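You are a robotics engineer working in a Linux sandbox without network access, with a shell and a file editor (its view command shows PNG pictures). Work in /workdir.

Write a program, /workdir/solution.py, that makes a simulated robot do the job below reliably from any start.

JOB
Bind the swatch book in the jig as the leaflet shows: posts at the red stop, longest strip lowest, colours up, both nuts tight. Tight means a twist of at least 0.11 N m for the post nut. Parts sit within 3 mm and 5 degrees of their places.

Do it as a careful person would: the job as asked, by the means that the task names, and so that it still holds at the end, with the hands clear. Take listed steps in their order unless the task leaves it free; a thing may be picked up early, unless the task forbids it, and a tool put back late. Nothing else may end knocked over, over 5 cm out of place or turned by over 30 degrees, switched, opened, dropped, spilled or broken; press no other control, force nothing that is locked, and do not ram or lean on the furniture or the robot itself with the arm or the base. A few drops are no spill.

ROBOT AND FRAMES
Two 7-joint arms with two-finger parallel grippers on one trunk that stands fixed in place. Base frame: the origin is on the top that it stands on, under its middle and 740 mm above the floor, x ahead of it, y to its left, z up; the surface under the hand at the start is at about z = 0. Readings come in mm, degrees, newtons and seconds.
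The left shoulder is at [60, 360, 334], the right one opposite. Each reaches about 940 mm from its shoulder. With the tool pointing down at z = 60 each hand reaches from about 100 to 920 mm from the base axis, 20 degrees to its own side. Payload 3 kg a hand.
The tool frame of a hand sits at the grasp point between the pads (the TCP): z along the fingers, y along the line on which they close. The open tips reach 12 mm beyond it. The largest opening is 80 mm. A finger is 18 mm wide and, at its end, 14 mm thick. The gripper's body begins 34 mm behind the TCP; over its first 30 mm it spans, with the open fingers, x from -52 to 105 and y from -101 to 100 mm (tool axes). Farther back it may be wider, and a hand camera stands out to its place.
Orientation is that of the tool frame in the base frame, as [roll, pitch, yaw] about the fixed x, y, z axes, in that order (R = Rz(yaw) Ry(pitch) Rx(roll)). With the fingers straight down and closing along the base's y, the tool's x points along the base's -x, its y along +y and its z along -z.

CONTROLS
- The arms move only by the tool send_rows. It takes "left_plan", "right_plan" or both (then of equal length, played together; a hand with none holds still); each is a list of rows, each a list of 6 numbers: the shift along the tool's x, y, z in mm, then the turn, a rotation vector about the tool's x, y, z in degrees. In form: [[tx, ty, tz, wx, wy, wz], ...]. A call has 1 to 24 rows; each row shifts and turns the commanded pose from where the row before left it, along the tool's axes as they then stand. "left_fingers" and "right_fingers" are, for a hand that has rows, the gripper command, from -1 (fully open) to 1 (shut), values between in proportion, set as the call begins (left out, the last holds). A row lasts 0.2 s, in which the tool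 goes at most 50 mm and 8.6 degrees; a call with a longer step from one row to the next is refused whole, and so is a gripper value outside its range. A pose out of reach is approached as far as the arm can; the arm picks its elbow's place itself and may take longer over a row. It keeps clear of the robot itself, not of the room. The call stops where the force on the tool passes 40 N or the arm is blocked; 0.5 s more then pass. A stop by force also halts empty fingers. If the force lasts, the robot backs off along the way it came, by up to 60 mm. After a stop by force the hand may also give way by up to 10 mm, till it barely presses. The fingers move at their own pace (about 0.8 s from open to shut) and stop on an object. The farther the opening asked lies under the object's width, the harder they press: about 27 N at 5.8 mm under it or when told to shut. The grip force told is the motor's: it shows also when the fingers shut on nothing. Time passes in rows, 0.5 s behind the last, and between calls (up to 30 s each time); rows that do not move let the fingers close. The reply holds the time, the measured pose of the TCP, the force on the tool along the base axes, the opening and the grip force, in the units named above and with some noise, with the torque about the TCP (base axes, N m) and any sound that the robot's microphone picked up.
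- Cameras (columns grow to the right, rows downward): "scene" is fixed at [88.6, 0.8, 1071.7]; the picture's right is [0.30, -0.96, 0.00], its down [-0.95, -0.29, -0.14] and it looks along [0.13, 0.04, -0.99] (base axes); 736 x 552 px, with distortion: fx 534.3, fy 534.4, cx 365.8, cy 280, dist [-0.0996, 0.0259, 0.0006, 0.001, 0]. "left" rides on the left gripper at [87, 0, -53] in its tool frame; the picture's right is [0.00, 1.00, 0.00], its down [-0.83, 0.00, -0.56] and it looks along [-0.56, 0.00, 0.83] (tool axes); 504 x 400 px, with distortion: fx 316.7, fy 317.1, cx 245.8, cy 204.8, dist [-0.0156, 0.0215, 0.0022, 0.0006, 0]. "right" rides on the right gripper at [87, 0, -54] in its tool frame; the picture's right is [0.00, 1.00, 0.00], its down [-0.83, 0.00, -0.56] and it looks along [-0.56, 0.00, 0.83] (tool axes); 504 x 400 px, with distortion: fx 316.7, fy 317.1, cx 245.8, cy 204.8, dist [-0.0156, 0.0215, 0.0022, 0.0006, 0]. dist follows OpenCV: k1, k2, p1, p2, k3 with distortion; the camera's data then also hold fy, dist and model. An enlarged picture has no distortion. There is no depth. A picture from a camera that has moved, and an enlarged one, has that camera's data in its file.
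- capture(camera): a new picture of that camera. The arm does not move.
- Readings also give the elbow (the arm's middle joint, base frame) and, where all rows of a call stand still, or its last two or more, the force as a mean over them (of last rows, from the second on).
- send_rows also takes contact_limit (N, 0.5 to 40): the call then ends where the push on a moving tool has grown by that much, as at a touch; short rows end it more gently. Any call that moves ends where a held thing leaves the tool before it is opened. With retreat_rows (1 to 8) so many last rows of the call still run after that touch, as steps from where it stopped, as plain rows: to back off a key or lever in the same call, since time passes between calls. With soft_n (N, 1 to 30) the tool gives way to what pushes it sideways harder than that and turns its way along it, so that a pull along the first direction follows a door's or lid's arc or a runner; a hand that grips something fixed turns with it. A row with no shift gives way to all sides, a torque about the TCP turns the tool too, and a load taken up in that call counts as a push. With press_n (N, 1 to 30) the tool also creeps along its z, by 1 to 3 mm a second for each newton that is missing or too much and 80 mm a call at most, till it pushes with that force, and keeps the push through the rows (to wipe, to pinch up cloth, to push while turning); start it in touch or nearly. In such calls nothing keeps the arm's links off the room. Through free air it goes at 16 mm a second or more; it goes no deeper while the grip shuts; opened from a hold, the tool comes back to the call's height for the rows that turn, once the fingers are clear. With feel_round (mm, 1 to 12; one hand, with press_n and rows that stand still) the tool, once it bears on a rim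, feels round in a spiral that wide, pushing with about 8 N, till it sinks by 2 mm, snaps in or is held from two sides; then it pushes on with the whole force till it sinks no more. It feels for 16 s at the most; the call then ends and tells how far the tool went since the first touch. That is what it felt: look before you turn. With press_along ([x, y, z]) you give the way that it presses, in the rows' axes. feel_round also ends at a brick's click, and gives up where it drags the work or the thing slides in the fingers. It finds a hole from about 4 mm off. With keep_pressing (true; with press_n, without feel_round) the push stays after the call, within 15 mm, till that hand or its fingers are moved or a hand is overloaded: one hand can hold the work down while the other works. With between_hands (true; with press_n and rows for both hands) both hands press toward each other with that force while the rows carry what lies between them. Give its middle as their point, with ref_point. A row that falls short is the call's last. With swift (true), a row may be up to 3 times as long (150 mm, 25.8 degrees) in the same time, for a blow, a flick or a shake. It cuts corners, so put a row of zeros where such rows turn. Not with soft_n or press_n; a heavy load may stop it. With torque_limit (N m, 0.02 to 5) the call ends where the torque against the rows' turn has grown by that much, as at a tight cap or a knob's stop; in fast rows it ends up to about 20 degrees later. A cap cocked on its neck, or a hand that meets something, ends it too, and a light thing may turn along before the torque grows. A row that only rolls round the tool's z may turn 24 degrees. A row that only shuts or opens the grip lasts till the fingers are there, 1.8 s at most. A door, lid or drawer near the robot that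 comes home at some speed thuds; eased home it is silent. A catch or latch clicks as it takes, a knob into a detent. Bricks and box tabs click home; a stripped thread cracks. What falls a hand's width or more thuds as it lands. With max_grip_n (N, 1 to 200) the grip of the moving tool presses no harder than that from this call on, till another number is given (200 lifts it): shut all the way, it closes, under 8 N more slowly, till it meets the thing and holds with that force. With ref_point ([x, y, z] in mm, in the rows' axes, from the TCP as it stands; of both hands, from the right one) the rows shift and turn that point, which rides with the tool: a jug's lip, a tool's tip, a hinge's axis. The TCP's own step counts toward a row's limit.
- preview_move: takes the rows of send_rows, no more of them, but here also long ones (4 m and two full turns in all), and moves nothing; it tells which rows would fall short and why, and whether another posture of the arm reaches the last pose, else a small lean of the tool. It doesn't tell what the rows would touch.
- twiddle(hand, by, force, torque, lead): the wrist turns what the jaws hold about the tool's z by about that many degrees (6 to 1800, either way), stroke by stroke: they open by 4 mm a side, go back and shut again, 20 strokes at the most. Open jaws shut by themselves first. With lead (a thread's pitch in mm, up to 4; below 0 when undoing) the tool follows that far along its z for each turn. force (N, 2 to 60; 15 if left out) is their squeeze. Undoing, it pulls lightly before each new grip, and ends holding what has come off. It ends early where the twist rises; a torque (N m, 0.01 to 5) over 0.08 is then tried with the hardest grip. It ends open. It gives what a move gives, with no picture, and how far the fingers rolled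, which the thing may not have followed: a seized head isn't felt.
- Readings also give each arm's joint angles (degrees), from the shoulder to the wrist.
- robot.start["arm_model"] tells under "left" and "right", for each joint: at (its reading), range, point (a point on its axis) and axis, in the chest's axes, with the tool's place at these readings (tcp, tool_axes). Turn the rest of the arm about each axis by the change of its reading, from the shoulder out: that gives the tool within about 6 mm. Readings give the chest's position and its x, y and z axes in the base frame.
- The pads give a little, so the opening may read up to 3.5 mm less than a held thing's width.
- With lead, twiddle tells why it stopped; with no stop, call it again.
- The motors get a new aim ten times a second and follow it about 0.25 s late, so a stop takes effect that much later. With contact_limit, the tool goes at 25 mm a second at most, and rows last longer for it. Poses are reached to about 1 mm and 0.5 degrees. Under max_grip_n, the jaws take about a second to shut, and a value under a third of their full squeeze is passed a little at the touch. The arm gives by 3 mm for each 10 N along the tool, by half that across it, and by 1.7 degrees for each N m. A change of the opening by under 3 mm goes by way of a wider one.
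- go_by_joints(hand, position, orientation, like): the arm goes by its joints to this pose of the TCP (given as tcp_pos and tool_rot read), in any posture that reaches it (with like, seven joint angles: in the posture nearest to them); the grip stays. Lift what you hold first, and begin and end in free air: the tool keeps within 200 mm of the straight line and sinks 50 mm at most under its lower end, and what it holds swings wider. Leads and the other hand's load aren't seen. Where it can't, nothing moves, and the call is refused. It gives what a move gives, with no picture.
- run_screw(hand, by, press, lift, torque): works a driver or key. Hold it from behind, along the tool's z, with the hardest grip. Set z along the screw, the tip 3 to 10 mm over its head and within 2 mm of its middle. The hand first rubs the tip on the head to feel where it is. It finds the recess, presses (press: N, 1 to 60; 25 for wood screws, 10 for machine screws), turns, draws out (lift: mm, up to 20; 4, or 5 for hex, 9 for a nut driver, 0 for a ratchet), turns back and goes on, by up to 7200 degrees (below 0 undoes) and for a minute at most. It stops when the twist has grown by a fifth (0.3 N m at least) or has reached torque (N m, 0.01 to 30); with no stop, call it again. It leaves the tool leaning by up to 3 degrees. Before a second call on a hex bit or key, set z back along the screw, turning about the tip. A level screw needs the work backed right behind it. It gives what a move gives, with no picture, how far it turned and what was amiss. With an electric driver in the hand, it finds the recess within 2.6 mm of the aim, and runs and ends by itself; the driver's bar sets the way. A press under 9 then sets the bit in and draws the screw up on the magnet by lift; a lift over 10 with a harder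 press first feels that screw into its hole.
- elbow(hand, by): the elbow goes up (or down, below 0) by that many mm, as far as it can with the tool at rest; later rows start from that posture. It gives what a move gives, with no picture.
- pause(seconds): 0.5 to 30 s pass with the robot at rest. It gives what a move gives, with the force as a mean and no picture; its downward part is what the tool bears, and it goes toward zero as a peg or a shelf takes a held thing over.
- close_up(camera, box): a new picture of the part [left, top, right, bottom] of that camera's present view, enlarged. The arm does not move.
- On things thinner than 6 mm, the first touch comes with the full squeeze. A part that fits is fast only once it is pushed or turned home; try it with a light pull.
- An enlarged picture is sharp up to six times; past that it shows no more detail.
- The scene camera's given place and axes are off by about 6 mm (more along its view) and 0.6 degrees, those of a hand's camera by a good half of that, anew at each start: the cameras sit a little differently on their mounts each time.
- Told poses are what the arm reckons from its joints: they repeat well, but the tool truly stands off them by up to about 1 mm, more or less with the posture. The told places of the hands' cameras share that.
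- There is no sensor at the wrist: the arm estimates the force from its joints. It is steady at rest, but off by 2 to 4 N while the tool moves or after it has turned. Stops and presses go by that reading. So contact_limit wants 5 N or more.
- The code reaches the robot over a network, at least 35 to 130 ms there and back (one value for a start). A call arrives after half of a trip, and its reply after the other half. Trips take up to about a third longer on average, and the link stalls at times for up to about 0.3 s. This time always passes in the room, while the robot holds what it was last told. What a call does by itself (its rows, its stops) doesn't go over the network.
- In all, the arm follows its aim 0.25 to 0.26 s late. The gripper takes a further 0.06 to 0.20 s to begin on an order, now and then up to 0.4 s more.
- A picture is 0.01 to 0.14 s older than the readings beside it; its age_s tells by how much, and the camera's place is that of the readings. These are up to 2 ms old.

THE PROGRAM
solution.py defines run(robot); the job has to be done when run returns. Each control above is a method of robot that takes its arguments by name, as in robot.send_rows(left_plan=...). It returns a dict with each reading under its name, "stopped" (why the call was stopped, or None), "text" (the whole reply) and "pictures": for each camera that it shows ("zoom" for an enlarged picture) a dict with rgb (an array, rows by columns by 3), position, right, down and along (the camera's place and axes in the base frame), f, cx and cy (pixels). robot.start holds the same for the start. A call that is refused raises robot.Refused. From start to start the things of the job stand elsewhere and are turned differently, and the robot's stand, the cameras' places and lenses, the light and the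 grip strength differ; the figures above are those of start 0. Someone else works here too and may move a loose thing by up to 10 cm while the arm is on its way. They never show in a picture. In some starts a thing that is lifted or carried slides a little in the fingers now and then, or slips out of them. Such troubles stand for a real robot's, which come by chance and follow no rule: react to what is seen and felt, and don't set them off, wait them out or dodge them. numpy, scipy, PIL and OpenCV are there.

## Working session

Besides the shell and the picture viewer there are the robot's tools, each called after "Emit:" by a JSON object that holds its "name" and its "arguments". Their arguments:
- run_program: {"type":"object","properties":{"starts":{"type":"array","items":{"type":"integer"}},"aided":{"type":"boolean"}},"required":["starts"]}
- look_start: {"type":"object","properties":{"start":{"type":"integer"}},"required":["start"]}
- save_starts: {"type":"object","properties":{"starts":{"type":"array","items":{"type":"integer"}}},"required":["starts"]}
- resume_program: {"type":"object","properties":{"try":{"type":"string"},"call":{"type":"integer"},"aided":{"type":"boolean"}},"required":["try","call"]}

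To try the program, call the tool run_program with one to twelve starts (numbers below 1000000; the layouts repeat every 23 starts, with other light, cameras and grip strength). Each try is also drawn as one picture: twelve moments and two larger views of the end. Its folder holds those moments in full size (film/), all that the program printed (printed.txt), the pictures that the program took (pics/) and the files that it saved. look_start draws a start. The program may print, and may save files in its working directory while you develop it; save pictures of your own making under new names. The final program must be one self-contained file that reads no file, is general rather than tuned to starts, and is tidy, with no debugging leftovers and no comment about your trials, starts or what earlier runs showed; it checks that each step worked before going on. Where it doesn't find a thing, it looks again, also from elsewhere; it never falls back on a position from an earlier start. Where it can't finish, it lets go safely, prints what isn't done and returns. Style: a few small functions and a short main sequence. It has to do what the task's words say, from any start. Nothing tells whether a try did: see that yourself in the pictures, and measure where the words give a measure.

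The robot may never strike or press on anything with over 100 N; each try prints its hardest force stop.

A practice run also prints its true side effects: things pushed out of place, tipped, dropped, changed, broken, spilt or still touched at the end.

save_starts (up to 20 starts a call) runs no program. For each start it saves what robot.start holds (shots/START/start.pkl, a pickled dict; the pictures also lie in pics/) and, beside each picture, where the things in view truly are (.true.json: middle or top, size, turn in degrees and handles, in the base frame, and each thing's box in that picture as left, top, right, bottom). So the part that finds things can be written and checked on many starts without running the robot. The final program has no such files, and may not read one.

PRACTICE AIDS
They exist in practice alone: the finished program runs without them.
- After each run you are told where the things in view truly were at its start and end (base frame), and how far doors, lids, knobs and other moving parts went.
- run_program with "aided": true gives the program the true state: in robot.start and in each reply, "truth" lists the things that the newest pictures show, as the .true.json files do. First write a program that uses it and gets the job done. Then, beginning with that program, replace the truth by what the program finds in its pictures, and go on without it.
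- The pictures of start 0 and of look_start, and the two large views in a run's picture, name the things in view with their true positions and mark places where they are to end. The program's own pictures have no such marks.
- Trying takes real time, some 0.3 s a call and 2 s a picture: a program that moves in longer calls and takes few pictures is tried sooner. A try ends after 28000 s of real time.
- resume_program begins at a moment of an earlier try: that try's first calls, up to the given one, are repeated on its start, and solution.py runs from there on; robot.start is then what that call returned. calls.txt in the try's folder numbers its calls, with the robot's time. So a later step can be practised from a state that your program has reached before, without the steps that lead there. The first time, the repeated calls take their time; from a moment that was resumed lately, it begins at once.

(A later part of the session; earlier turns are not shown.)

Emit:
{"name": "run_program", "arguments": {"starts": [12,13,14,15,16,17]}}

```text
start 12: the program ran to its end; ended at 615 s after 426 calls; force stops 0; side effects: none; picture: runs/022_start12/film.png
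truly, at the start (base frame, mm): back cover middle [440.0, 411.0, 19.0], turned 88.0 degrees; colour strip middle [272.0, -103.0, 13.0], turned 2.0 degrees; colour strip middle [354.0, 686.0, 9.0], turned -13.0 degrees; colour strip middle [270.0, 525.0, 14.0], turned 0.0 degrees; colour strip middle [270.0, 600.0, 14.0], turned 0.0 degrees; colour strip middle [270.0, 75.0, 14.0], turned 0.0 degrees; colour strip middle [267.0, 2.0, 14.0], turned -1.0 degrees; colour strip middle [303.0, 457.0, 13.0], turned 2.0 degrees; front cover middle [218.0, 157.0, 9.0], turned -8.0 degrees; post nut middle [386.0, 196.0, 12.0], turned 48.0 degrees; post nut middle [393.0, 124.0, 12.0], turned -91.0 degrees; green ink can middle [635.0, -30.0, 46.0], turned -87.0 degrees; leaflet middle [604.0, 300.0, 133.0], turned -90.0 degrees; orange ink can middle [645.0, -165.0, 46.0], turned -80.0 degrees
truly, at the end (base frame, mm): back cover middle [269.0, 300.0, 36.0], turned -89.0 degrees; colour strip middle [272.0, -103.0, 13.0], turned 2.0 degrees; colour strip middle [354.0, 686.0, 9.0], turned -13.0 degrees; colour strip middle [270.0, 525.0, 14.0], turned 0.0 degrees; colour strip middle [270.0, 600.0, 14.0], turned 0.0 degrees; colour strip middle [270.0, 75.0, 14.0], turned 0.0 degrees; colour strip middle [267.0, 2.0, 14.0], turned -1.0 degrees; colour strip middle [303.0, 457.0, 13.0], turned 2.0 degrees; front cover middle [218.0, 157.0, 9.0], turned -8.0 degrees; post nut middle [386.0, 196.0, 12.0], turned 48.0 degrees; post nut middle [393.0, 124.0, 12.0], turned -91.0 degrees; rubber wheel middle [403.0, -691.0, 22.0], turned -90.0 degrees; brush wheel middle [403.0, -611.0, 22.0], turned -90.0 degrees
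Stopped at: back cover (I could not bring it to its place). Not done: back cover, purple strip, blue strip, teal strip, green strip, yellow strip, orange strip, red strip, front cover, first nut, second nut, tightening the nuts.

start 13: the program ran to its end; ended at 967 s after 397 calls; force stops 0; side effects: none; picture: runs/022_start13/film.png
truly, at the start (base frame, mm): back cover middle [389.0, 215.0, 19.0], turned 75.0 degrees; colour strip middle [272.0, -408.0, 11.0], turned -3.0 degrees; colour strip middle [266.0, 386.0, 14.0], turned 1.0 degrees; colour strip middle [270.0, 225.0, 14.0], turned 0.0 degrees; colour strip middle [270.0, 300.0, 14.0], turned 0.0 degrees; colour strip middle [270.0, -225.0, 14.0], turned 0.0 degrees; colour strip middle [266.0, -297.0, 14.0], turned -1.0 degrees; colour strip middle [146.0, 35.0, 2.0], turned 22.0 degrees; front cover middle [218.0, -147.0, 9.0], turned -6.0 degrees; post nut middle [370.0, -184.0, 12.0], turned -105.0 degrees; post nut middle [414.0, -260.0, 12.0], turned 16.0 degrees; leaflet middle [569.0, 52.0, 133.0], turned -90.0 degrees; green ink can middle [635.0, -330.0, 46.0], turned -87.0 degrees; orange ink can middle [645.0, -465.0, 46.0], turned -80.0 degrees
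truly, at the end (base frame, mm): back cover middle [270.0, 0.0, 35.0], turned -90.0 degrees; colour strip middle [270.0, 5.0, 21.0], turned -90.0 degrees; colour strip middle [270.0, 11.0, 24.0], turned -90.0 degrees; colour strip middle [270.0, 16.0, 27.0], turned -90.0 degrees; colour strip middle [270.0, 21.0, 30.0], turned -90.0 degrees; colour strip middle [270.0, 27.0, 33.0], turned -90.0 degrees; colour strip middle [269.0, 32.0, 36.0], turned -90.0 degrees; colour strip middle [270.0, 38.0, 39.0], turned -90.0 degrees; front cover middle [270.0, 44.0, 42.0], turned -90.0 degrees; post nut middle [270.0, 20.0, 55.0], turned -23.0 degrees; post nut middle [269.0, 72.0, 55.0], turned -8.0 degrees; plastic ball middle [197.0, -667.0, 16.0], turned -90.0 degrees; steel ball middle [197.0, -625.0, 16.0], turned -90.0 degrees; glass ball middle [197.0, -583.0, 16.0], turned -90.0 degrees; thumb nut middle [400.0, -658.0, 13.0], turned 180.0 degrees; thumb nut middle [400.0, -590.0, 13.0], turned 180.0 degrees
The swatch book is bound.

start 14: the program ran to its end; ended at 1103 s after 465 calls; force stops 1, the hardest at 40 N; side effects: none; picture: runs/022_start14/film.png
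truly, at the start (base frame, mm): back cover middle [404.0, 612.0, 19.0], turned -53.0 degrees; colour strip middle [179.0, -11.0, 2.0], turned -22.0 degrees; colour strip middle [356.0, 770.0, 9.0], turned -3.0 degrees; colour strip middle [270.0, 625.0, 14.0], turned 0.0 degrees; colour strip middle [270.0, 700.0, 14.0], turned 0.0 degrees; colour strip middle [270.0, 175.0, 14.0], turned 0.0 degrees; colour strip middle [268.0, 100.0, 14.0], turned -1.0 degrees; colour strip middle [270.0, 550.0, 14.0], turned 0.0 degrees; front cover middle [279.0, 251.0, 14.0], turned 1.0 degrees; post nut middle [516.0, 132.0, 12.0], turned 45.0 degrees; post nut middle [369.0, 233.0, 12.0], turned 16.0 degrees; green ink can middle [635.0, 70.0, 46.0], turned -87.0 degrees; orange ink can middle [645.0, -65.0, 46.0], turned -80.0 degrees; leaflet middle [597.0, 457.0, 133.0], turned -90.0 degrees; keeper bar middle [335.0, -110.0, 15.0], turned 0.0 degrees; thumb nut middle [400.0, -190.0, 13.0], turned 180.0 degrees
truly, at the end (base frame, mm): back cover middle [270.0, 400.0, 35.0], turned -90.0 degrees; colour strip middle [270.0, 406.0, 22.0], turned -90.0 degrees; colour strip middle [270.0, 411.0, 24.0], turned -91.0 degrees; colour strip middle [270.0, 416.0, 27.0], turned -90.0 degrees; colour strip middle [270.0, 422.0, 30.0], turned -90.0 degrees; colour strip middle [270.0, 427.0, 33.0], turned -91.0 degrees; colour strip middle [270.0, 433.0, 36.0], turned -90.0 degrees; colour strip middle [270.0, 438.0, 39.0], turned -90.0 degrees; front cover middle [270.0, 443.0, 42.0], turned -90.0 degrees; post nut middle [270.0, 472.0, 55.0], turned -156.0 degrees; post nut middle [270.0, 420.0, 55.0], turned 179.0 degrees; rubber wheel middle [403.0, -591.0, 22.0], turned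 -90.0 degrees; brush wheel middle [403.0, -511.0, 22.0], turned -90.0 degrees
The swatch book is bound.

start 15: the program ran to its end; ended at 278 s after 134 calls; force stops 0; side effects: none; picture: runs/022_start15/film.png
truly, at the start (base frame, mm): back cover middle [396.0, 497.0, 25.0], turned 143.0 degrees; colour strip middle [265.0, -15.0, 10.0], turned -13.0 degrees; colour strip middle [182.0, 771.0, 8.0], turned -4.0 degrees; colour strip middle [268.0, 622.0, 14.0], turned -1.0 degrees; colour strip middle [267.0, 698.0, 14.0], turned -1.0 degrees; colour strip middle [270.0, 174.0, 14.0], turned -2.0 degrees; colour strip middle [270.0, 100.0, 14.0], turned 0.0 degrees; colour strip middle [260.0, 554.0, 14.0], turned 0.0 degrees; front cover middle [168.0, 264.0, 2.0], turned -10.0 degrees; post nut middle [459.0, 136.0, 12.0], turned -70.0 degrees; post nut middle [521.0, 122.0, 12.0], turned -31.0 degrees; leaflet middle [604.0, 400.0, 133.0], turned -90.0 degrees; green ink can middle [635.0, 70.0, 46.0], turned -87.0 degrees; orange ink can middle [645.0, -65.0, 46.0], turned -80.0 degrees; keeper bar middle [335.0, -110.0, 15.0], turned 0.0 degrees; thumb nut middle [400.0, -190.0, 13.0], turned -180.0 degrees
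truly, at the end (base frame, mm): back cover middle [269.0, 400.0, 35.0], turned -90.0 degrees; colour strip middle [167.0, 178.0, 9.0], turned 145.0 degrees; colour strip middle [182.0, 771.0, 8.0], turned -4.0 degrees; colour strip middle [268.0, 622.0, 14.0], turned -1.0 degrees; colour strip middle [267.0, 698.0, 14.0], turned -1.0 degrees; colour strip middle [267.0, 175.0, 16.0], turned 0.0 degrees; colour strip middle [268.0, 93.0, 14.0], turned 11.0 degrees; colour strip middle [260.0, 554.0, 14.0], turned 0.0 degrees; front cover middle [168.0, 264.0, 2.0], turned -10.0 degrees; post nut middle [459.0, 136.0, 12.0], turned -70.0 degrees; post nut middle [521.0, 122.0, 12.0], turned -31.0 degrees; rubber wheel middle [403.0, -591.0, 22.0], turned -90.0 degrees; brush wheel middle [403.0, -511.0, 22.0], turned -90.0 degrees
Stopped at: purple strip (I cannot find it). Not done: purple strip, blue strip, teal strip, green strip, yellow strip, orange strip, red strip, front cover, first nut, second nut, tightening the nuts.

start 16: the program ran to its end; ended at 317 s after 155 calls; force stops 0; side effects: none; picture: runs/022_start16/film.png
truly, at the start (base frame, mm): back cover middle [376.0, 400.0, 27.0], turned 109.0 degrees; colour strip middle [339.0, -99.0, 10.0], turned 8.0 degrees; colour strip middle [234.0, 706.0, 12.0], turned -3.0 degrees; colour strip middle [270.0, 525.0, 14.0], turned 0.0 degrees; colour strip middle [263.0, 634.0, 14.0], turned -1.0 degrees; colour strip middle [270.0, 75.0, 14.0], turned 0.0 degrees; colour strip middle [264.0, -9.0, 14.0], turned 1.0 degrees; colour strip middle [270.0, 450.0, 14.0], turned 0.0 degrees; front cover middle [162.0, 180.0, 2.0], turned 5.0 degrees; post nut middle [452.0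, 247.0, 12.0], turned -113.0 degrees; post nut middle [420.0, 124.0, 12.0], turned -117.0 degrees; green ink can middle [635.0, -30.0, 46.0], turned -87.0 degrees; orange ink can middle [645.0, -165.0, 46.0], turned -80.0 degrees; leaflet middle [601.0, 315.0, 133.0], turned -92.0 degrees; keeper bar middle [335.0, -210.0, 15.0], turned 0.0 degrees
truly, at the end (base frame, mm): back cover middle [271.0, 299.0, 35.0], turned -90.0 degrees; colour strip middle [270.0, 305.0, 22.0], turned -91.0 degrees; colour strip middle [328.0, 681.0, 13.0], turned 66.0 degrees; colour strip middle [270.0, 525.0, 14.0], turned 0.0 degrees; colour strip middle [263.0, 634.0, 14.0], turned -1.0 degrees; colour strip middle [270.0, 75.0, 14.0], turned 0.0 degrees; colour strip middle [264.0, -9.0, 14.0], turned 1.0 degrees; colour strip middle [270.0, 450.0, 14.0], turned 0.0 degrees; front cover middle [162.0, 180.0, 2.0], turned 5.0 degrees; post nut middle [452.0, 247.0, 12.0], turned -113.0 degrees; rubber wheel middle [403.0, -691.0, 22.0], turned -90.0 degrees; brush wheel middle [403.0, -611.0, 22.0], turned -90.0 degrees
Stopped at: blue strip (I cannot find it). Not done: blue strip, teal strip, green strip, yellow strip, orange strip, red strip, front cover, first nut, second nut, tightening the nuts.

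start 17: the program ran to its end; ended at 959 s after 430 calls; force stops 1, the hardest at 40 N; side effects: none; picture: runs/022_start17/film.png
truly, at the start (base frame, mm): back cover middle [395.0, 445.0, 28.0], turned 173.0 degrees; colour strip middle [316.0, -9.0, 11.0], turned -8.0 degrees; colour strip middle [279.0, 790.0, 14.0], turned -2.0 degrees; colour strip middle [270.0, 625.0, 14.0], turned 0.0 degrees; colour strip middle [270.0, 700.0, 14.0], turned 0.0 degrees; colour strip middle [270.0, 175.0, 14.0], turned 0.0 degrees; colour strip middle [267.0, 93.0, 14.0], turned -3.0 degrees; colour strip middle [270.0, 550.0, 14.0], turned 0.0 degrees; front cover middle [302.0, 245.0, 13.0], turned -2.0 degrees; post nut middle [419.0, 260.0, 12.0], turned -77.0 degrees; post nut middle [378.0, 174.0, 12.0], turned 174.0 degrees; green ink can middle [635.0, 70.0, 46.0], turned -87.0 degrees; leaflet middle [604.0, 400.0, 133.0], turned -90.0 degrees; orange ink can middle [645.0, -65.0, 46.0], turned -80.0 degrees; keeper bar middle [335.0, -110.0, 15.0], turned 0.0 degrees; thumb nut middle [400.0, -190.0, 13.0], turned -180.0 degrees
truly, at the end (base frame, mm): back cover middle [271.0, 401.0, 35.0], turned -90.0 degrees; colour strip middle [271.0, 407.0, 22.0], turned -90.0 degrees; colour strip middle [271.0, 413.0, 24.0], turned -90.0 degrees; colour strip middle [271.0, 418.0, 27.0], turned -89.0 degrees; colour strip middle [271.0, 424.0, 30.0], turned -90.0 degrees; colour strip middle [271.0, 429.0, 33.0], turned -90.0 degrees; colour strip middle [271.0, 435.0, 36.0], turned -90.0 degrees; colour strip middle [271.0, 440.0, 39.0], turned -89.0 degrees; front cover middle [270.0, 446.0, 42.0], turned -90.0 degrees; post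 nut middle [271.0, 473.0, 55.0], turned -164.0 degrees; post nut middle [271.0, 421.0, 58.0], turned 85.0 degrees; rubber wheel middle [403.0, -591.0, 22.0], turned -90.0 degrees; brush wheel middle [403.0, -511.0, 22.0], turned -90.0 degrees
Stopped at: tightening the nuts (the nuts do not get tight). Not done: tightening the nuts.
```

```bash
cd /workdir; python dev/sm.py 022_start1{2,3,4,5,6,7}; cat dev/lg.sh; dev/lg.sh 022_start12 8 75 230
```

```text
022_start12 | bac@0:l0,l1,l1,l1,l1,l1,l1,l1,l-1,l-1,l-1,l-1!,l-1.. | end 426 64.37
022_start13 | bac@0:r0 pur@37:r1!,r1!,r1 blu@98:l1 tea@129:l-1 gre@160:l-1 yel@185:r-1 ora@228:r-1 red@262:r0 fro@287:l0 fir@318:l0,T2162 sec@348:l0,T2178,T2,T2 | end 397 50.94
022_start14 | bac@0:l0 pur@47:STOP62,l0 blu@85:l0 tea@119:l-1 gre@144:l0 yel@179:l1 ora@224:l0,STOP244,LOST253,search257,l0,ref284 red@305:l1 fro@345:l-1 fir@382:l0,T2177 sec@422:l1,T2237,T2,T2 | end 465 49.08
022_start15 | bac@0:l0,setdown29,l0 pur@67:l0,STOP92,setdown92,search96 | end 134 34.51
022_start16 | bac@0:l0!,l0 pur@49:l0 blu@87:l0,STOP104,setdown112,search117 | end 155 39.50
022_start17 | bac@0:l0 pur@45:l0 blu@81:l0,STOP97,LOST97,l0 tea@130:l-1 gre@155:STOP167,l0 yel@189:l-1 ora@227:l1 red@266:l-1 fro@293:l0 fir@332:l-1,T2163 sec@362:l-1,STOP383,TNone,T2,STOP395,TNone,TRY_NUT396,T2,STOP405,TNone,TRY_NUT406,T2,STOP415.. | end 430 50.76
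#!/bin/bash
# lg.sh rundir from to [width] [exclude-regex]: log lines by call number, compacted
awk -v a=$2 -v b=$3 '{n=substr($1,2)+0; if(n>=a&&n<=b)print}' /workdir/runs/$1/log.txt | grep -vE "${5:-ease<}" | sed -E "s/^\[([0-9]+) [0-9]+s\]/\1/; s/the commanded pose now lies[^\"']*//; s/the force on the tool changed by as much as was asked/LIMIT/; s/, / /g; s/ +/ /g; s/\[ /[/g; s/<bind//; s/'s line as far along as the tool got//; s/(right|left) hand out of reach approached as far as the arm can/SHORT/; s/(<[a-z_]+)(<[a-z_]+)+/\1/; s/'contact_limit': /cl/; s/'stops so far[^']*'//; s/ F \[[^]]*\]//; s/go_by_joints it found no way there; nothing moved/gj noway/" | cut -c1-${4:-220}
8 glide<travel r [347.5 -47.7 423.5] [-179.5 -24.2 174.0] w 80.0 q [33 -14 6 119 18 93 42] 
9 glide<travel r [359.4 21.2 437.4] [-179.8 -27.0 -180.0] w 80.0 q [35 -2 8 104 18 98 43] 
10 FIT calibrate view 10 [-2.3 0.23 -0.18 0.02 0.07] q 0.78 moved [-9.52 6.23 -0.24 0.01 0.07 0.02]
11 glide<travel r [359.5 -289.9 441.1] [-179.8 -26.9 180.0] w 80.0 q [23 -28 -11 128 2 106 15] 
12 FIT find_jig view 4 [266.2 297.66 0.02 90.57 0. ] q 0.89 moved [-2.34 -1.2 0.02 -0. -0. 0.57]
12 FIT find_jig view 6 [267.23 298.36 0.07 90.03 0. ] q 0.79 moved [0.86 0.27 0.07 -0. 0. 0.03]
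12 FIT find_jig view 10 [270.63 304.19 0.04 90.46 0.02] q 0.74 moved [-0.81 -0.63 0.04 -0. -0.02 0.46]
12 FIT find_jig view 12 [174.93 -349.83 0. 0.07 0. ] q 0.21 moved [-0.07 0.17 0. 0. -0. 0.07]
12 FIT find_part back cover view 4 [434.76 411.47 9.49 -91.32 0.58] q 0.95 moved [-1.03 0.24 0.49 -0.68 -0.6 178.68]
12 FIT find_part back cover view 6 [436.67 409.14 5.59 -91.72 1.86] q 0.97 moved [-0.86 -1.67 -3.41 1.82 -2.26 178.27]
12 FIT find_part back cover view 10 [439.25 408.54 11.02 -91.63 1.51] q 0.83 moved [3.54 0.75 2.02 1.06 2.1 178.34]
12 FIT find_part back cover view 10 [439.69 375.02 6.95 88.97 1.46] q 0.81 moved [-7.48 0.31 -2.05 0.52 -1.36 -1.03]
12 FIT find_part purple strip view 10 [274.1 -99.83 10.37 -177.24 21.24] q 0.99 moved [-0.9 0.17 1.37 1.16 32.7 -174.48]
12 FIT find_part purple strip view 12 [273.42 -99.51 11.74 -177.53 7.34] q 0.96 moved [-1.78 -1.84 2.74 -1.65 -11.18 176.06]
12 FIT find_part blue strip view 4 [349.81 684.68 8.34 166.81 4.37] q 1.00 moved [0.12 0.35 -0.66 2.45 -3.62 -1.27]
12 FIT find_part blue strip view 6 [350.85 685.53 9.5 166.81 6.8 ] q 1.00 moved [-0.65 -0.77 0.5 5.29 -4.28 4.6 ]
12 FIT find_part teal strip view 4 [265.93 522.4 13.19 179.74 1.25] q 1.00 moved [-1.57 -0.1 4.19 1.71 -0.95 179.73]
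12 FIT find_part teal strip view 6 [266.75 525.17 10.84 -179.78 1.29] q 0.99 moved [-0.75 0.17 1.84 -1.07 -1.72 -179.78]
12 FIT find_part green strip view 4 [265.72 597.8 12.55 179.87 2.46] q 0.99 moved [0.72 0.3 3.55 1.52 -3.55 179.85]
12 FIT find_part green strip view 6 [266.62 600.29 11.26 -179.51 1.87] q 0.99 moved [1.62 0.29 2.26 -1.39 -2.58 -179.5 ]
12 FIT find_part yellow strip view 6 [267.31 71.85 13.86 179.81 0.91] q 1.00 moved [-0.19 1.85 4.86 1.41 0.2 179.8 ]
12 FIT find_part yellow strip view 10 [271.64 77.84 12.48 -179.69 2.58] q 1.00 moved [-0.86 0.34 3.48 -1.21 -3.86 -179.66]
12 FIT find_part yellow strip view 10 [286.98 78.09 10.65 0.14 0.86] q 0.72 moved [-8.02 0.59 1.65 -0.6 -0.61 0.14]
12 FIT find_part yellow strip view 12 [270.97 79.16 15.43 -179.32 1.89] q 1.00 moved [0.97 -3.34 6.43 -0.5 -2.91 -179.3 ]
12 FIT find_part orange strip view 6 [264.74 -1.17 13.97 178.7 1.08] q 1.00 moved [-0.26 1.33 4.97 0.79 -1.49 178.7 ]
12 FIT find_part orange strip view 6 [238.05 -2.76 10.91 -2.71 2.73] q 0.86 moved [4.4 0.72 1.91 4.17 0.55 -176.67]
12 FIT find_part orange strip view 10 [269.32 4.84 11.18 178.93 3.97] q 1.00 moved [-0.68 -0.16 2.18 1.5 -6.02 178.86]
12 FIT find_part orange strip view 10 [242.89 5.23 10.32 -1. 2.8 ] q 0.85 moved [-4.61 0.23 1.32 2.74 0.56 -0.99]
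12 FIT find_part orange strip view 12 [268.45 7.12 11.93 179.09 0.33] q 1.00 moved [0.95 -0.38 2.93 0.21 0.48 179.09]
12 FIT find_part orange strip view 12 [242.08 9.7 9.58 -0.6 1.02] q 0.86 moved [-2.92 -0.3 0.58 -0.75 0.69 -0.6 ]
12 FIT find_part red strip view 4 [298.63 451.38 7.26 -175.06 7.31] q 0.97 moved [1.01 -1.23 -1.74 11.3 1.5 178.52]
12 FIT find_part red strip view 6 [298.71 457.11 8.31 179.1 5.01] q 0.95 moved [1.21 -0.39 -0.69 7.81 0.63 178.91]
12 FIT find_part front cover view 6 [214.34 153.74 8.21 171.83 7.26] q 1.00 moved [0.38 1.37 -0.79 -1.71 7.05 3.73]
12 FIT find_part front cover view 10 [218.64 160.56 7.32 173.13 8.21] q 1.00 moved [1.42 -0.42 -1.68 0.16 8.21 -0.86]
12 FIT find_part front cover view 10 [600.09 146.18 10.93 88.58 13.19] q 0.62 moved [-1.32 -5.09 1.93 12.96 -2.47 -1.68]
12 FIT find_part front cover view 12 [600.55 -672.21 11.98 -89.41 4.71] q 0.67 moved [-2.21 -5.55 2.98 0.76 -7.34 -179.24]
12 FIT find_part first nut view 6 [382.76 194.47 -0.05 -0. 0. ] q 0.93 moved [-2.24 1.97 -0.05 -0. -0. -0. ]
12 FIT find_part first nut view 6 [391.36 122.78 -0.05 -0. 0.01] q 0.97 moved [-1.14 2.78 -0.05 -0.01 -0. -0. ]
12 FIT find_part first nut view 6 [230.44 86.47 11.6 -175.02 90. ] q 0.60 moved [17.94 -3.53 11.6 124.73 5.43 -124.73]
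12 FIT find_part first nut view 6 [206.72 55.88 11.56 5.58 90.01] q 0.57 moved [-5.78 0.88 11.56 -4.38 89.93 4.38]
12 FIT find_part first nut view 10 [394.01 210.96 11.55 -120.25 90.01] q 0.90 moved [6.51 10.96 11.55 90.91 52.22 -90.89]
12 FIT find_part first nut view 10 [396.22 128.09 -0.07 -0. 0.01] q 1.00 moved [-1.28 0.59 -0.07 0.01 -0.01 -0. ]
12 FIT find_part first nut view 10 [395.08 286.69 11.61 -177.02 90. ] q 0.55 moved [15.08 -0.81 11.61 125.77 3.27 -125.77]
12 FIT find_part first nut view 10 [457.28 -220.2 11.57 95.89 90. ] q 0.62 moved [-2.72 -5.2 11.57 -73.6 66.39 73.6 ]
12 FIT find_part first nut view 12 [394.92 129.22 0.02 -0. 0. ] q 0.91 moved [-0.08 1.72 0.02 -0. -0. -0. ]
12 FIT find_part first nut view 12 [544.65 -625.26 11.67 -2.88 90. ] q 0.59 moved [-5.35 -2.76 11.67 2.27 89.98 -2.27]
12 FIT find_part first nut view 12 [571.72 -352.49 11.56 -116.03 90. ] q 0.67 moved [1.72 7.51 11.56 87.98 54.94 -87.98]
12 FIT find_part second nut view 6 [382.76 194.47 -0.05 -0. 0. ] q 0.93 moved [-2.24 1.97 -0.05 -0. -0. -0. ]
12 FIT find_part second nut view 6 [391.36 122.78 -0.05 -0. 0.01] q 0.97 moved [-1.14 2.78 -0.05 -0.01 -0. -0. ]
12 FIT find_part second nut view 6 [230.44 86.47 11.6 -175.02 90. ] q 0.60 moved [17.94 -3.53 11.6 124.73 5.43 -124.73]
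12 FIT find_part second nut view 6 [206.72 55.88 11.56 5.58 90.01] q 0.57 moved [-5.78 0.88 11.56 -4.38 89.93 4.38]
12 FIT find_part second nut view 10 [394.01 210.96 11.55 -120.25 90.01] q 0.90 moved [6.51 10.96 11.55 90.91 52.22 -90.89]
12 FIT find_part second nut view 10 [396.22 128.09 -0.07 -0. 0.01] q 1.00 moved [-1.28 0.59 -0.07 0.01 -0.01 -0. ]
12 FIT find_part second nut view 10 [395.08 286.69 11.61 -177.02 90. ] q 0.55 moved [15.08 -0.81 11.61 125.77 3.27 -125.77]
12 FIT find_part second nut view 10 [457.28 -220.2 11.57 95.89 90. ] q 0.62 moved [-2.72 -5.2 11.57 -73.6 66.39 73.6 ]
12 FIT find_part second nut view 12 [394.92 129.22 0.02 -0. 0. ] q 0.91 moved [-0.08 1.72 0.02 -0. -0. -0. ]
12 FIT find_part second nut view 12 [544.65 -625.26 11.67 -2.88 90. ] q 0.59 moved [-5.35 -2.76 11.67 2.27 89.98 -2.27]
12 FIT find_part second nut view 12 [571.72 -352.49 11.56 -116.03 90. ] q 0.67 moved [1.72 7.51 11.56 87.98 54.94 -87.98]
12 >> choose back cover -> (7.5 left0 (42.0 90 0 -10 58 -5))
13 glide<travel r [238.4 -671.1 298.8] [180.0 0.0 119.9] w 80.0 q [-16 -42 -42 153 -30 64 24] 
14 glide<travel l [436.6 364.0 90.3] [-179.0 -1.1 178.5] w 80.0 q [-17 4 16 160 0 18 -2] 
15 FIT sight back cover view 15 [439.84 411.47 4.08 -91.75 0.25] q 0.82 moved [-2.46 3.13 -1.38 1.5 0.95 -0.04]
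15 >> choose back cover -> (0.0 left0 (42.0 90 0 -10 58 -5))
16 pick<fetch l [438.6 366.0 54.5] [-179.5 -0.1 177.9] w 69.8 q [-17 12 12 158 -12 10 6] 
17 FIT sight back cover view 17 [440.49 411.43 3.71 -91.85 0.4 ] q 0.77 moved [0.02 0.66 -0.38 0.23 -0.02 -0.11]
22 pick<fetch l [438.8 365.4 26.0] [-179.8 0.2 178.4] w 69.8 q [-10 18 6 157 -17 5 10] {cl8} 
23 fingers<pick l [438.8 365.5 26.0] [-179.8 0.3 178.5] w 56.9 q [-10 18 5 157 -17 5 10] 
24 pick<fetch l [438.5 366.0 55.7] [-179.7 0.2 178.4] w 56.9 q [-16 12 12 158 -13 10 6] 
25 FIT in_hand back cover view 25 [440.86 411.67 32.87 -91.9 2.9 ] q 0.71 moved [0.2 0.64 -0.46 2.42 -0.9 0.01]
25 >> pick left0 back cover -> [-1.01 45.83 22.59 90.32 177.4 ]
26 glide<change_posture l [286.1 630.3 134.2] [-180.0 0.1 -117.1] w 56.9 q [-47 -9 -4 165 -1 24 14] 
27 swing<change_posture l [301.0 658.4 134.4] [-173.4 6.8 -118.8] w 56.9 q [-57 -5 8 163 23 15 -10] 
28 swing<change_posture l [294.5 683.4 130.4] [-172.0 14.0 -118.5] w 56.9 q [-67 -1 20 162 48 6 -34] 
29 swing<change_posture l [269.0 692.9 122.1] [-174.8 18.6 -118.2] w 56.9 q [-88 3 43 159 75 -2 -60] 
30 swing<change_posture l [238.1 673.7 113.0] [179.9 17.7 -117.8] w 56.9 q [-100 6 57 158 97 -11 -81] 
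31 swing<change_posture l [217.5 623.3 110.8] [177.2 10.9 -117.4] w 56.9 q [-112 10 70 156 124 -19 -107] 
32 swing<change_posture l [222.3 551.4 125.8] [179.9 -0.1 -118.4] w 56.9 q [-124 15 85 154 148 -28 -130] 
33 glide<travel l [252.6 398.4 85.3] [179.1 -2.4 0.1] w 56.9 q [-76 6 71 164 159 -13 16] 
34 FIT in_hand back cover view 34 [253.98 351.98 64.76 90.18 2.85] q 0.78 moved [-0.23 -1.4 1.35 -2.62 1.23 0.41]
34 FIT note_book view 34 [266.05 301.43 0.11 89.96 0. ] q 0.45 moved [3.77 0.11 0.11 0. -0. -0.61]
34 >> look_at_book left1 back cover -> [0.44 46.09 21.31 89.92 179.67]
39 lay_in_jig<deliver l [265.3 343.6 45.3] [-179.9 0.3 0.4] w 56.9 q [-6 13 28 164 129 -8 72] {cl8} ["stopped in row 2 (left hand): LIMIT; "] STOP
40 lay_in_jig<deliver l [265.4 343.6 45.2] [-179.9 0.3 0.4] w 56.9 q [-6 13 28 164 129 -8 72] {'press_n': 6} 
41 lay_in_jig<deliver l [265.3 345.4 43.6] [-179.8 0.3 0.9] w 56.9 q [-3 13 25 165 128 -7 75] {'press_n': 6} 
41 >> lay_in_jig left1 back cover -> True
42 fingers<let_go l [265.3 345.6 43.5] [-179.7 0.3 0.8] w 65.9 q [-3 13 25 165 127 -7 75] 
43 lift<let_go l [265.2 342.4 89.6] [-179.7 0.5 0.6] w 65.9 q [-51 9 66 161 152 -18 43] 
44 lift<deliver l [265.3 342.7 89.6] [-179.7 0.5 0.6] w 80.0 q [-51 9 66 161 152 -18 43] 
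45 FIT sight back cover view 45 [264.93 300.53 21.8 90.73 4.61] q 0.80 moved [2.89 1.24 2.8 4.59 -0.39 0.14]
45 >> choose back cover -> (3.0 left1 (42.0 90 0 -10 58 -5))
46 glide<travel l [266.2 347.6 90.2] [-179.6 4.5 0.6] w 80.0 q [-50 14 63 159 149 -23 43] 
47 FIT sight back cover view 47 [264.66 300.61 21.49 90.75 4.64] q 0.76 moved [0.08 0.25 -0.33 0.03 0.02 0.02]
47 >> choose back cover -> (3.0 left1 (42.0 90 0 -10 58 -5))
48 pick<fetch l [268.4 345.8 71.6] [-179.7 4.5 0.7] w 69.8 q [-40 16 55 159 142 -20 52] 
49 FIT sight back cover view 49 [264.65 300.42 21.42 90.78 4.66] q 0.69 moved [-0.18 0.01 -0.07 0.02 0.04 0.03]
54 pick<fetch l [266.8 346.4 43.1] [-179.7 4.6 0.7] w 69.8 q [-23 19 41 160 131 -15 66] {cl8} 
55 fingers<pick l [266.8 346.4 43.1] [-179.7 4.6 0.7] w 56.9 q [-23 19 41 160 131 -15 66] 
56 pick<fetch l [266.7 345.7 74.0] [-179.7 4.6 0.7] w 56.9 q [-41 16 56 159 142 -20 51] 
57 FIT in_hand back cover view 57 [264.6 299.72 52.9 90.99 4.47] q 0.75 moved [0.01 -0. 0.57 -0.18 0.23 0.2 ]
57 >> pick left1 back cover -> [-0.96 46.06 21.01 89.71 179.77]
58 glide<travel l [255.5 399.2 85.2] [-179.6 0.0 0.4] w 56.9 q [-66 8 66 163 150 -16 29] 
59 FIT in_hand back cover view 59 [254.54 353.45 63.61 90.71 0.17] q 0.88 moved [0.17 0.32 -0.26 0.1 0.04 0.03]
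59 FIT note_book view 59 [267.13 301.16 0.09 90.45 0.01] q 0.44 moved [3.49 -0.96 0.09 -0. -0.01 -0.13]
59 >> look_at_book left1 back cover -> [-1.28 45.89 21.27 89.68 179.77]
64 lay_in_jig<deliver l [267.2 343.8 44.8] [-179.8 0.1 0.7] w 56.9 q [-4 12 27 165 126 -7 77] {cl8} ["stopped in row 2 (left hand): LIMIT; "] STOP
65 lay_in_jig<deliver l [267.2 342.7 45.0] [-179.8 0.2 0.2] w 56.9 q [-4 12 28 165 126 -7 77] {'press_n': 6} 
66 lay_in_jig<deliver l [267.4 345.5 44.3] [-179.4 0.2 0.3] w 56.9 q [-3 12 26 165 124 -7 79] {'press_n': 6} 
66 >> lay_in_jig left1 back cover -> True
67 fingers<let_go l [267.7 344.1 43.3] [-179.8 -0.2 0.3] w 65.9 q [1 12 23 166 124 -6 79] 
68 lift<let_go l [267.5 343.3 90.1] [-179.7 -0.1 0.3] w 65.9 q [-60 11 78 163 142 -19 55] 
69 lift<deliver l [267.6 343.4 90.1] [179.9 0.2 0.3] w 80.0 q [-61 12 78 163 142 -19 54] 
70 FIT sight back cover view 70 [265.12 300.57 21.59 90.56 4.41] q 0.82 moved [2.93 1.06 2.59 4.39 -0.4 -0.03]
70 >> choose back cover -> (3.0 left1 (42.0 90 0 -10 58 -5))
71 glide<travel l [266.5 346.5 90.3] [-179.4 4.2 0.8] w 80.0 q [-57 17 73 160 139 -24 56] 
72 FIT sight back cover view 72 [265.11 300.67 21.43 90.66 4.62] q 0.75 moved [0.1 -0.01 -0.17 0.21 0.11 0.11]
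72 >> choose back cover -> (3.0 left1 (42.0 90 0 -10 58 -5))
73 pick<fetch l [268.4 347.4 71.3] [-179.8 4.5 0.7] w 69.8 q [-47 19 64 161 133 -22 62] 
74 FIT sight back cover view 74 [265.44 300.5 21.62 90.79 4.67] q 0.74 moved [-0.18 -0.31 0.22 0.07 0.24 0.13]
```

View /workdir/runs/022_start12/film.png

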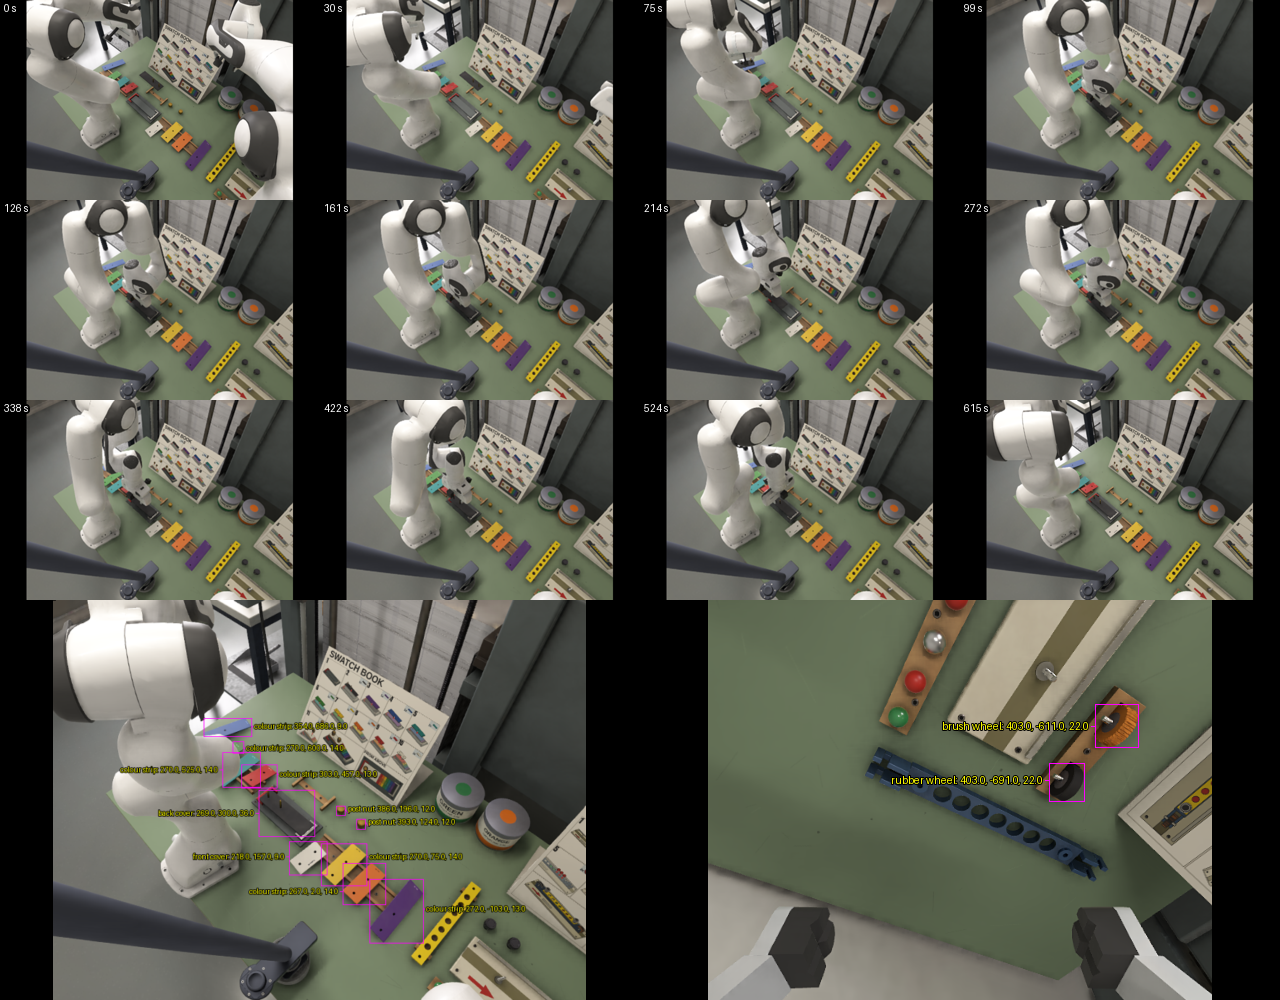

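```bash
cd /workdir && cat dev/ov.py dev/lib.py; grep -E "calibrate|note_book" runs/022_start12/log.txt | cut -c1-170; python dev/ov.py runs/022_start12 2 1 34 59 45 4
```

```text
# usage: ov.py rundir cols scale view...
import sys,pickle,cv2,numpy as np
sys.path.insert(0,'/workdir');from mont import mont
d=sys.argv[1];F=[]
with open(d+'/fits.pkl','rb') as f:
    while True:
        try:F.append(pickle.load(f))
        except EOFError:break
s=float(sys.argv[3]);ims=[]
import glob
V=[int(f[-7:-4]) for f in glob.glob(d+'/v*.pkl')]
for n in map(int,sys.argv[4:]):
    n=min(V,key=lambda v:abs(v-n))
    p=pickle.load(open(f'{d}/v{n:03d}.pkl','rb'))[0]
    im=cv2.resize(p['rgb'],None,fx=s,fy=s,interpolation=cv2.INTER_CUBIC if s>1 else cv2.INTER_AREA)
    for k,who,q,_,_,uv in F:
        if k==n:
            for u in np.clip(uv,-2000,2000):cv2.circle(im,tuple(np.round(((u+.5)*s-.5)*16).astype(int).tolist()),8,(0,255,255) if q>.58 else (255,0,255),-1,cv2.LINE_AA,4)
    cv2.putText(im,str(n),(5,18),0,.6,(255,255,0),2);ims.append(im)
mont(ims,'/tmp/a.png',int(sys.argv[2]))
# re-run recorded close-range plate fits with the present vision code
import pickle,sys,glob,numpy as np
for f in sorted(glob.glob('/workdir/src/[a-f]_*.py')): exec(compile(open(f).read(),f,'exec'))
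np.set_printoptions(precision=1,suppress=True,linewidth=200)
def PV(T): return None if T is None else np.r_[T[:3, 3], heading(T), tilt(T)]
def fits(d):
    with open(d+'/fits.pkl','rb') as f:
        while True:
            try:yield pickle.load(f)
            except EOFError:return
def view(d,n): return View(*pickle.load(open(f'{d}/v{n:03d}.pkl','rb')))
sys.path.insert(0,'/workdir');from mont import mont
def crop(v,c,pose,R=26):
    u=v.project(c);s=v.focal/np.linalg.norm(c-v.camera[:3,3]);k=200/(2*R*s)
    M=np.array([[k,0,100-k*u[0]],[0,k,100-k*u[1]]]);im=np.uint8(np.clip(cv2.warpAffine(v.rgb,M,(200,200),flags=cv2.INTER_CUBIC)*1.3,0,255))
    if pose is not None:
        for p in v.project(apply(pose,nut_outline(apply(inverse(pose),v.camera[:3,3]))[0][0][:,:3]))[::2]:
            cv2.circle(im,tuple(np.round((M@[*p,1])*16).astype(int).tolist()),8,(0,255,255),-1,cv2.LINE_AA,4)
    return im

def tool_of(d,n):
    tips=pickle.load(open(f'{d}/v{n:03d}.pkl','rb'))[3];mid=(tips[0].mean(0)+tips[1].mean(0))/2
    ey=tips[0].mean(0)-tips[1].mean(0);ey/=np.linalg.norm(ey);ez=tips[0][1]-tips[0][0];ez/=np.linalg.norm(ez)
    tool=np.eye(4);tool[:3,:3]=np.c_[np.cross(ey,ez),ey,ez];tool[:3,3]=mid-3*ez
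    return tool
[4 9s]   FIT calibrate view 4 [-4.32 -4.84  5.06 -0.05  0.11] q 0.84 moved [-11.52   1.17   4.99  -0.02   0.11  -0.05]
[10 25s]   FIT calibrate view 10 [-2.3   0.23 -0.18  0.02  0.07] q 0.78 moved [-9.52  6.23 -0.24  0.01  0.07  0.02]
[34 88s]   FIT note_book view 34 [266.05 301.43   0.11  89.96   0.  ] q 0.45 moved [ 3.77  0.11  0.11  0.   -0.   -0.61]
[59 119s]   FIT note_book view 59 [267.13 301.16   0.09  90.45   0.01] q 0.44 moved [ 3.49 -0.96  0.09 -0.   -0.01 -0.13]
[84 150s]   FIT note_book view 84 [266.39 301.1    0.12  90.     0.  ] q 0.50 moved [ 3.44 -0.22  0.12  0.   -0.   -0.57]
[109 181s]   FIT note_book view 109 [266.96 301.04   0.14  90.32   0.01] q 0.44 moved [ 3.38 -0.79  0.14 -0.   -0.01 -0.25]
[136 215s]   FIT note_book view 136 [267.21 300.95   0.09  90.48   0.01] q 0.37 moved [ 3.28 -1.04  0.09 -0.   -0.01 -0.09]
[161 246s]   FIT note_book view 161 [267.03 301.07   0.06  90.54   0.  ] q 0.38 moved [ 3.41 -0.86  0.06 -0.   -0.   -0.04]
[186 277s]   FIT note_book view 186 [267.02 301.49   0.08  90.17   0.  ] q 0.52 moved [ 3.83 -0.85  0.08  0.   -0.   -0.4 ]
[224 336s]   FIT note_book view 224 [268.98 300.38   0.6   91.38   0.  ] q 0.52 moved [ 2.7  -2.8   0.6   0.   -0.    0.81]
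[249 367s]   FIT note_book view 249 [266.95 300.53   0.11  90.45   0.01] q 0.38 moved [ 2.86 -0.77  0.11 -0.   -0.01 -0.12]
[274 398s]   FIT note_book view 274 [267.27 300.33   0.08  90.6    0.01] q 0.32 moved [ 2.66 -1.09  0.08 -0.   -0.01  0.03]
[299 431s]   FIT note_book view 299 [266.48 300.48   0.1   90.13   0.01] q 0.42 moved [ 2.82 -0.3   0.1  -0.   -0.01 -0.44]
[335 476s]   FIT note_book view 335 [266.89 300.69   0.07  90.47   0.01] q 0.34 moved [ 3.03 -0.72  0.07 -0.   -0.01 -0.1 ]
[358 510s]   FIT note_book view 358 [266.92 300.8   -0.26  91.2    0.01] q 0.46 moved [ 3.13 -0.75 -0.26 -0.01 -0.    0.63]
[384 542s]   FIT note_book view 384 [267.45 300.79  -0.11  91.36   0.01] q 0.49 moved [ 3.12 -1.28 -0.11 -0.   -0.01  0.79]
[410 580s]   FIT note_book view 410 [267.85 300.53   0.01  90.32   0.  ] q 0.68 moved [ 2.86 -1.68  0.01 -0.    0.   -0.25]
```

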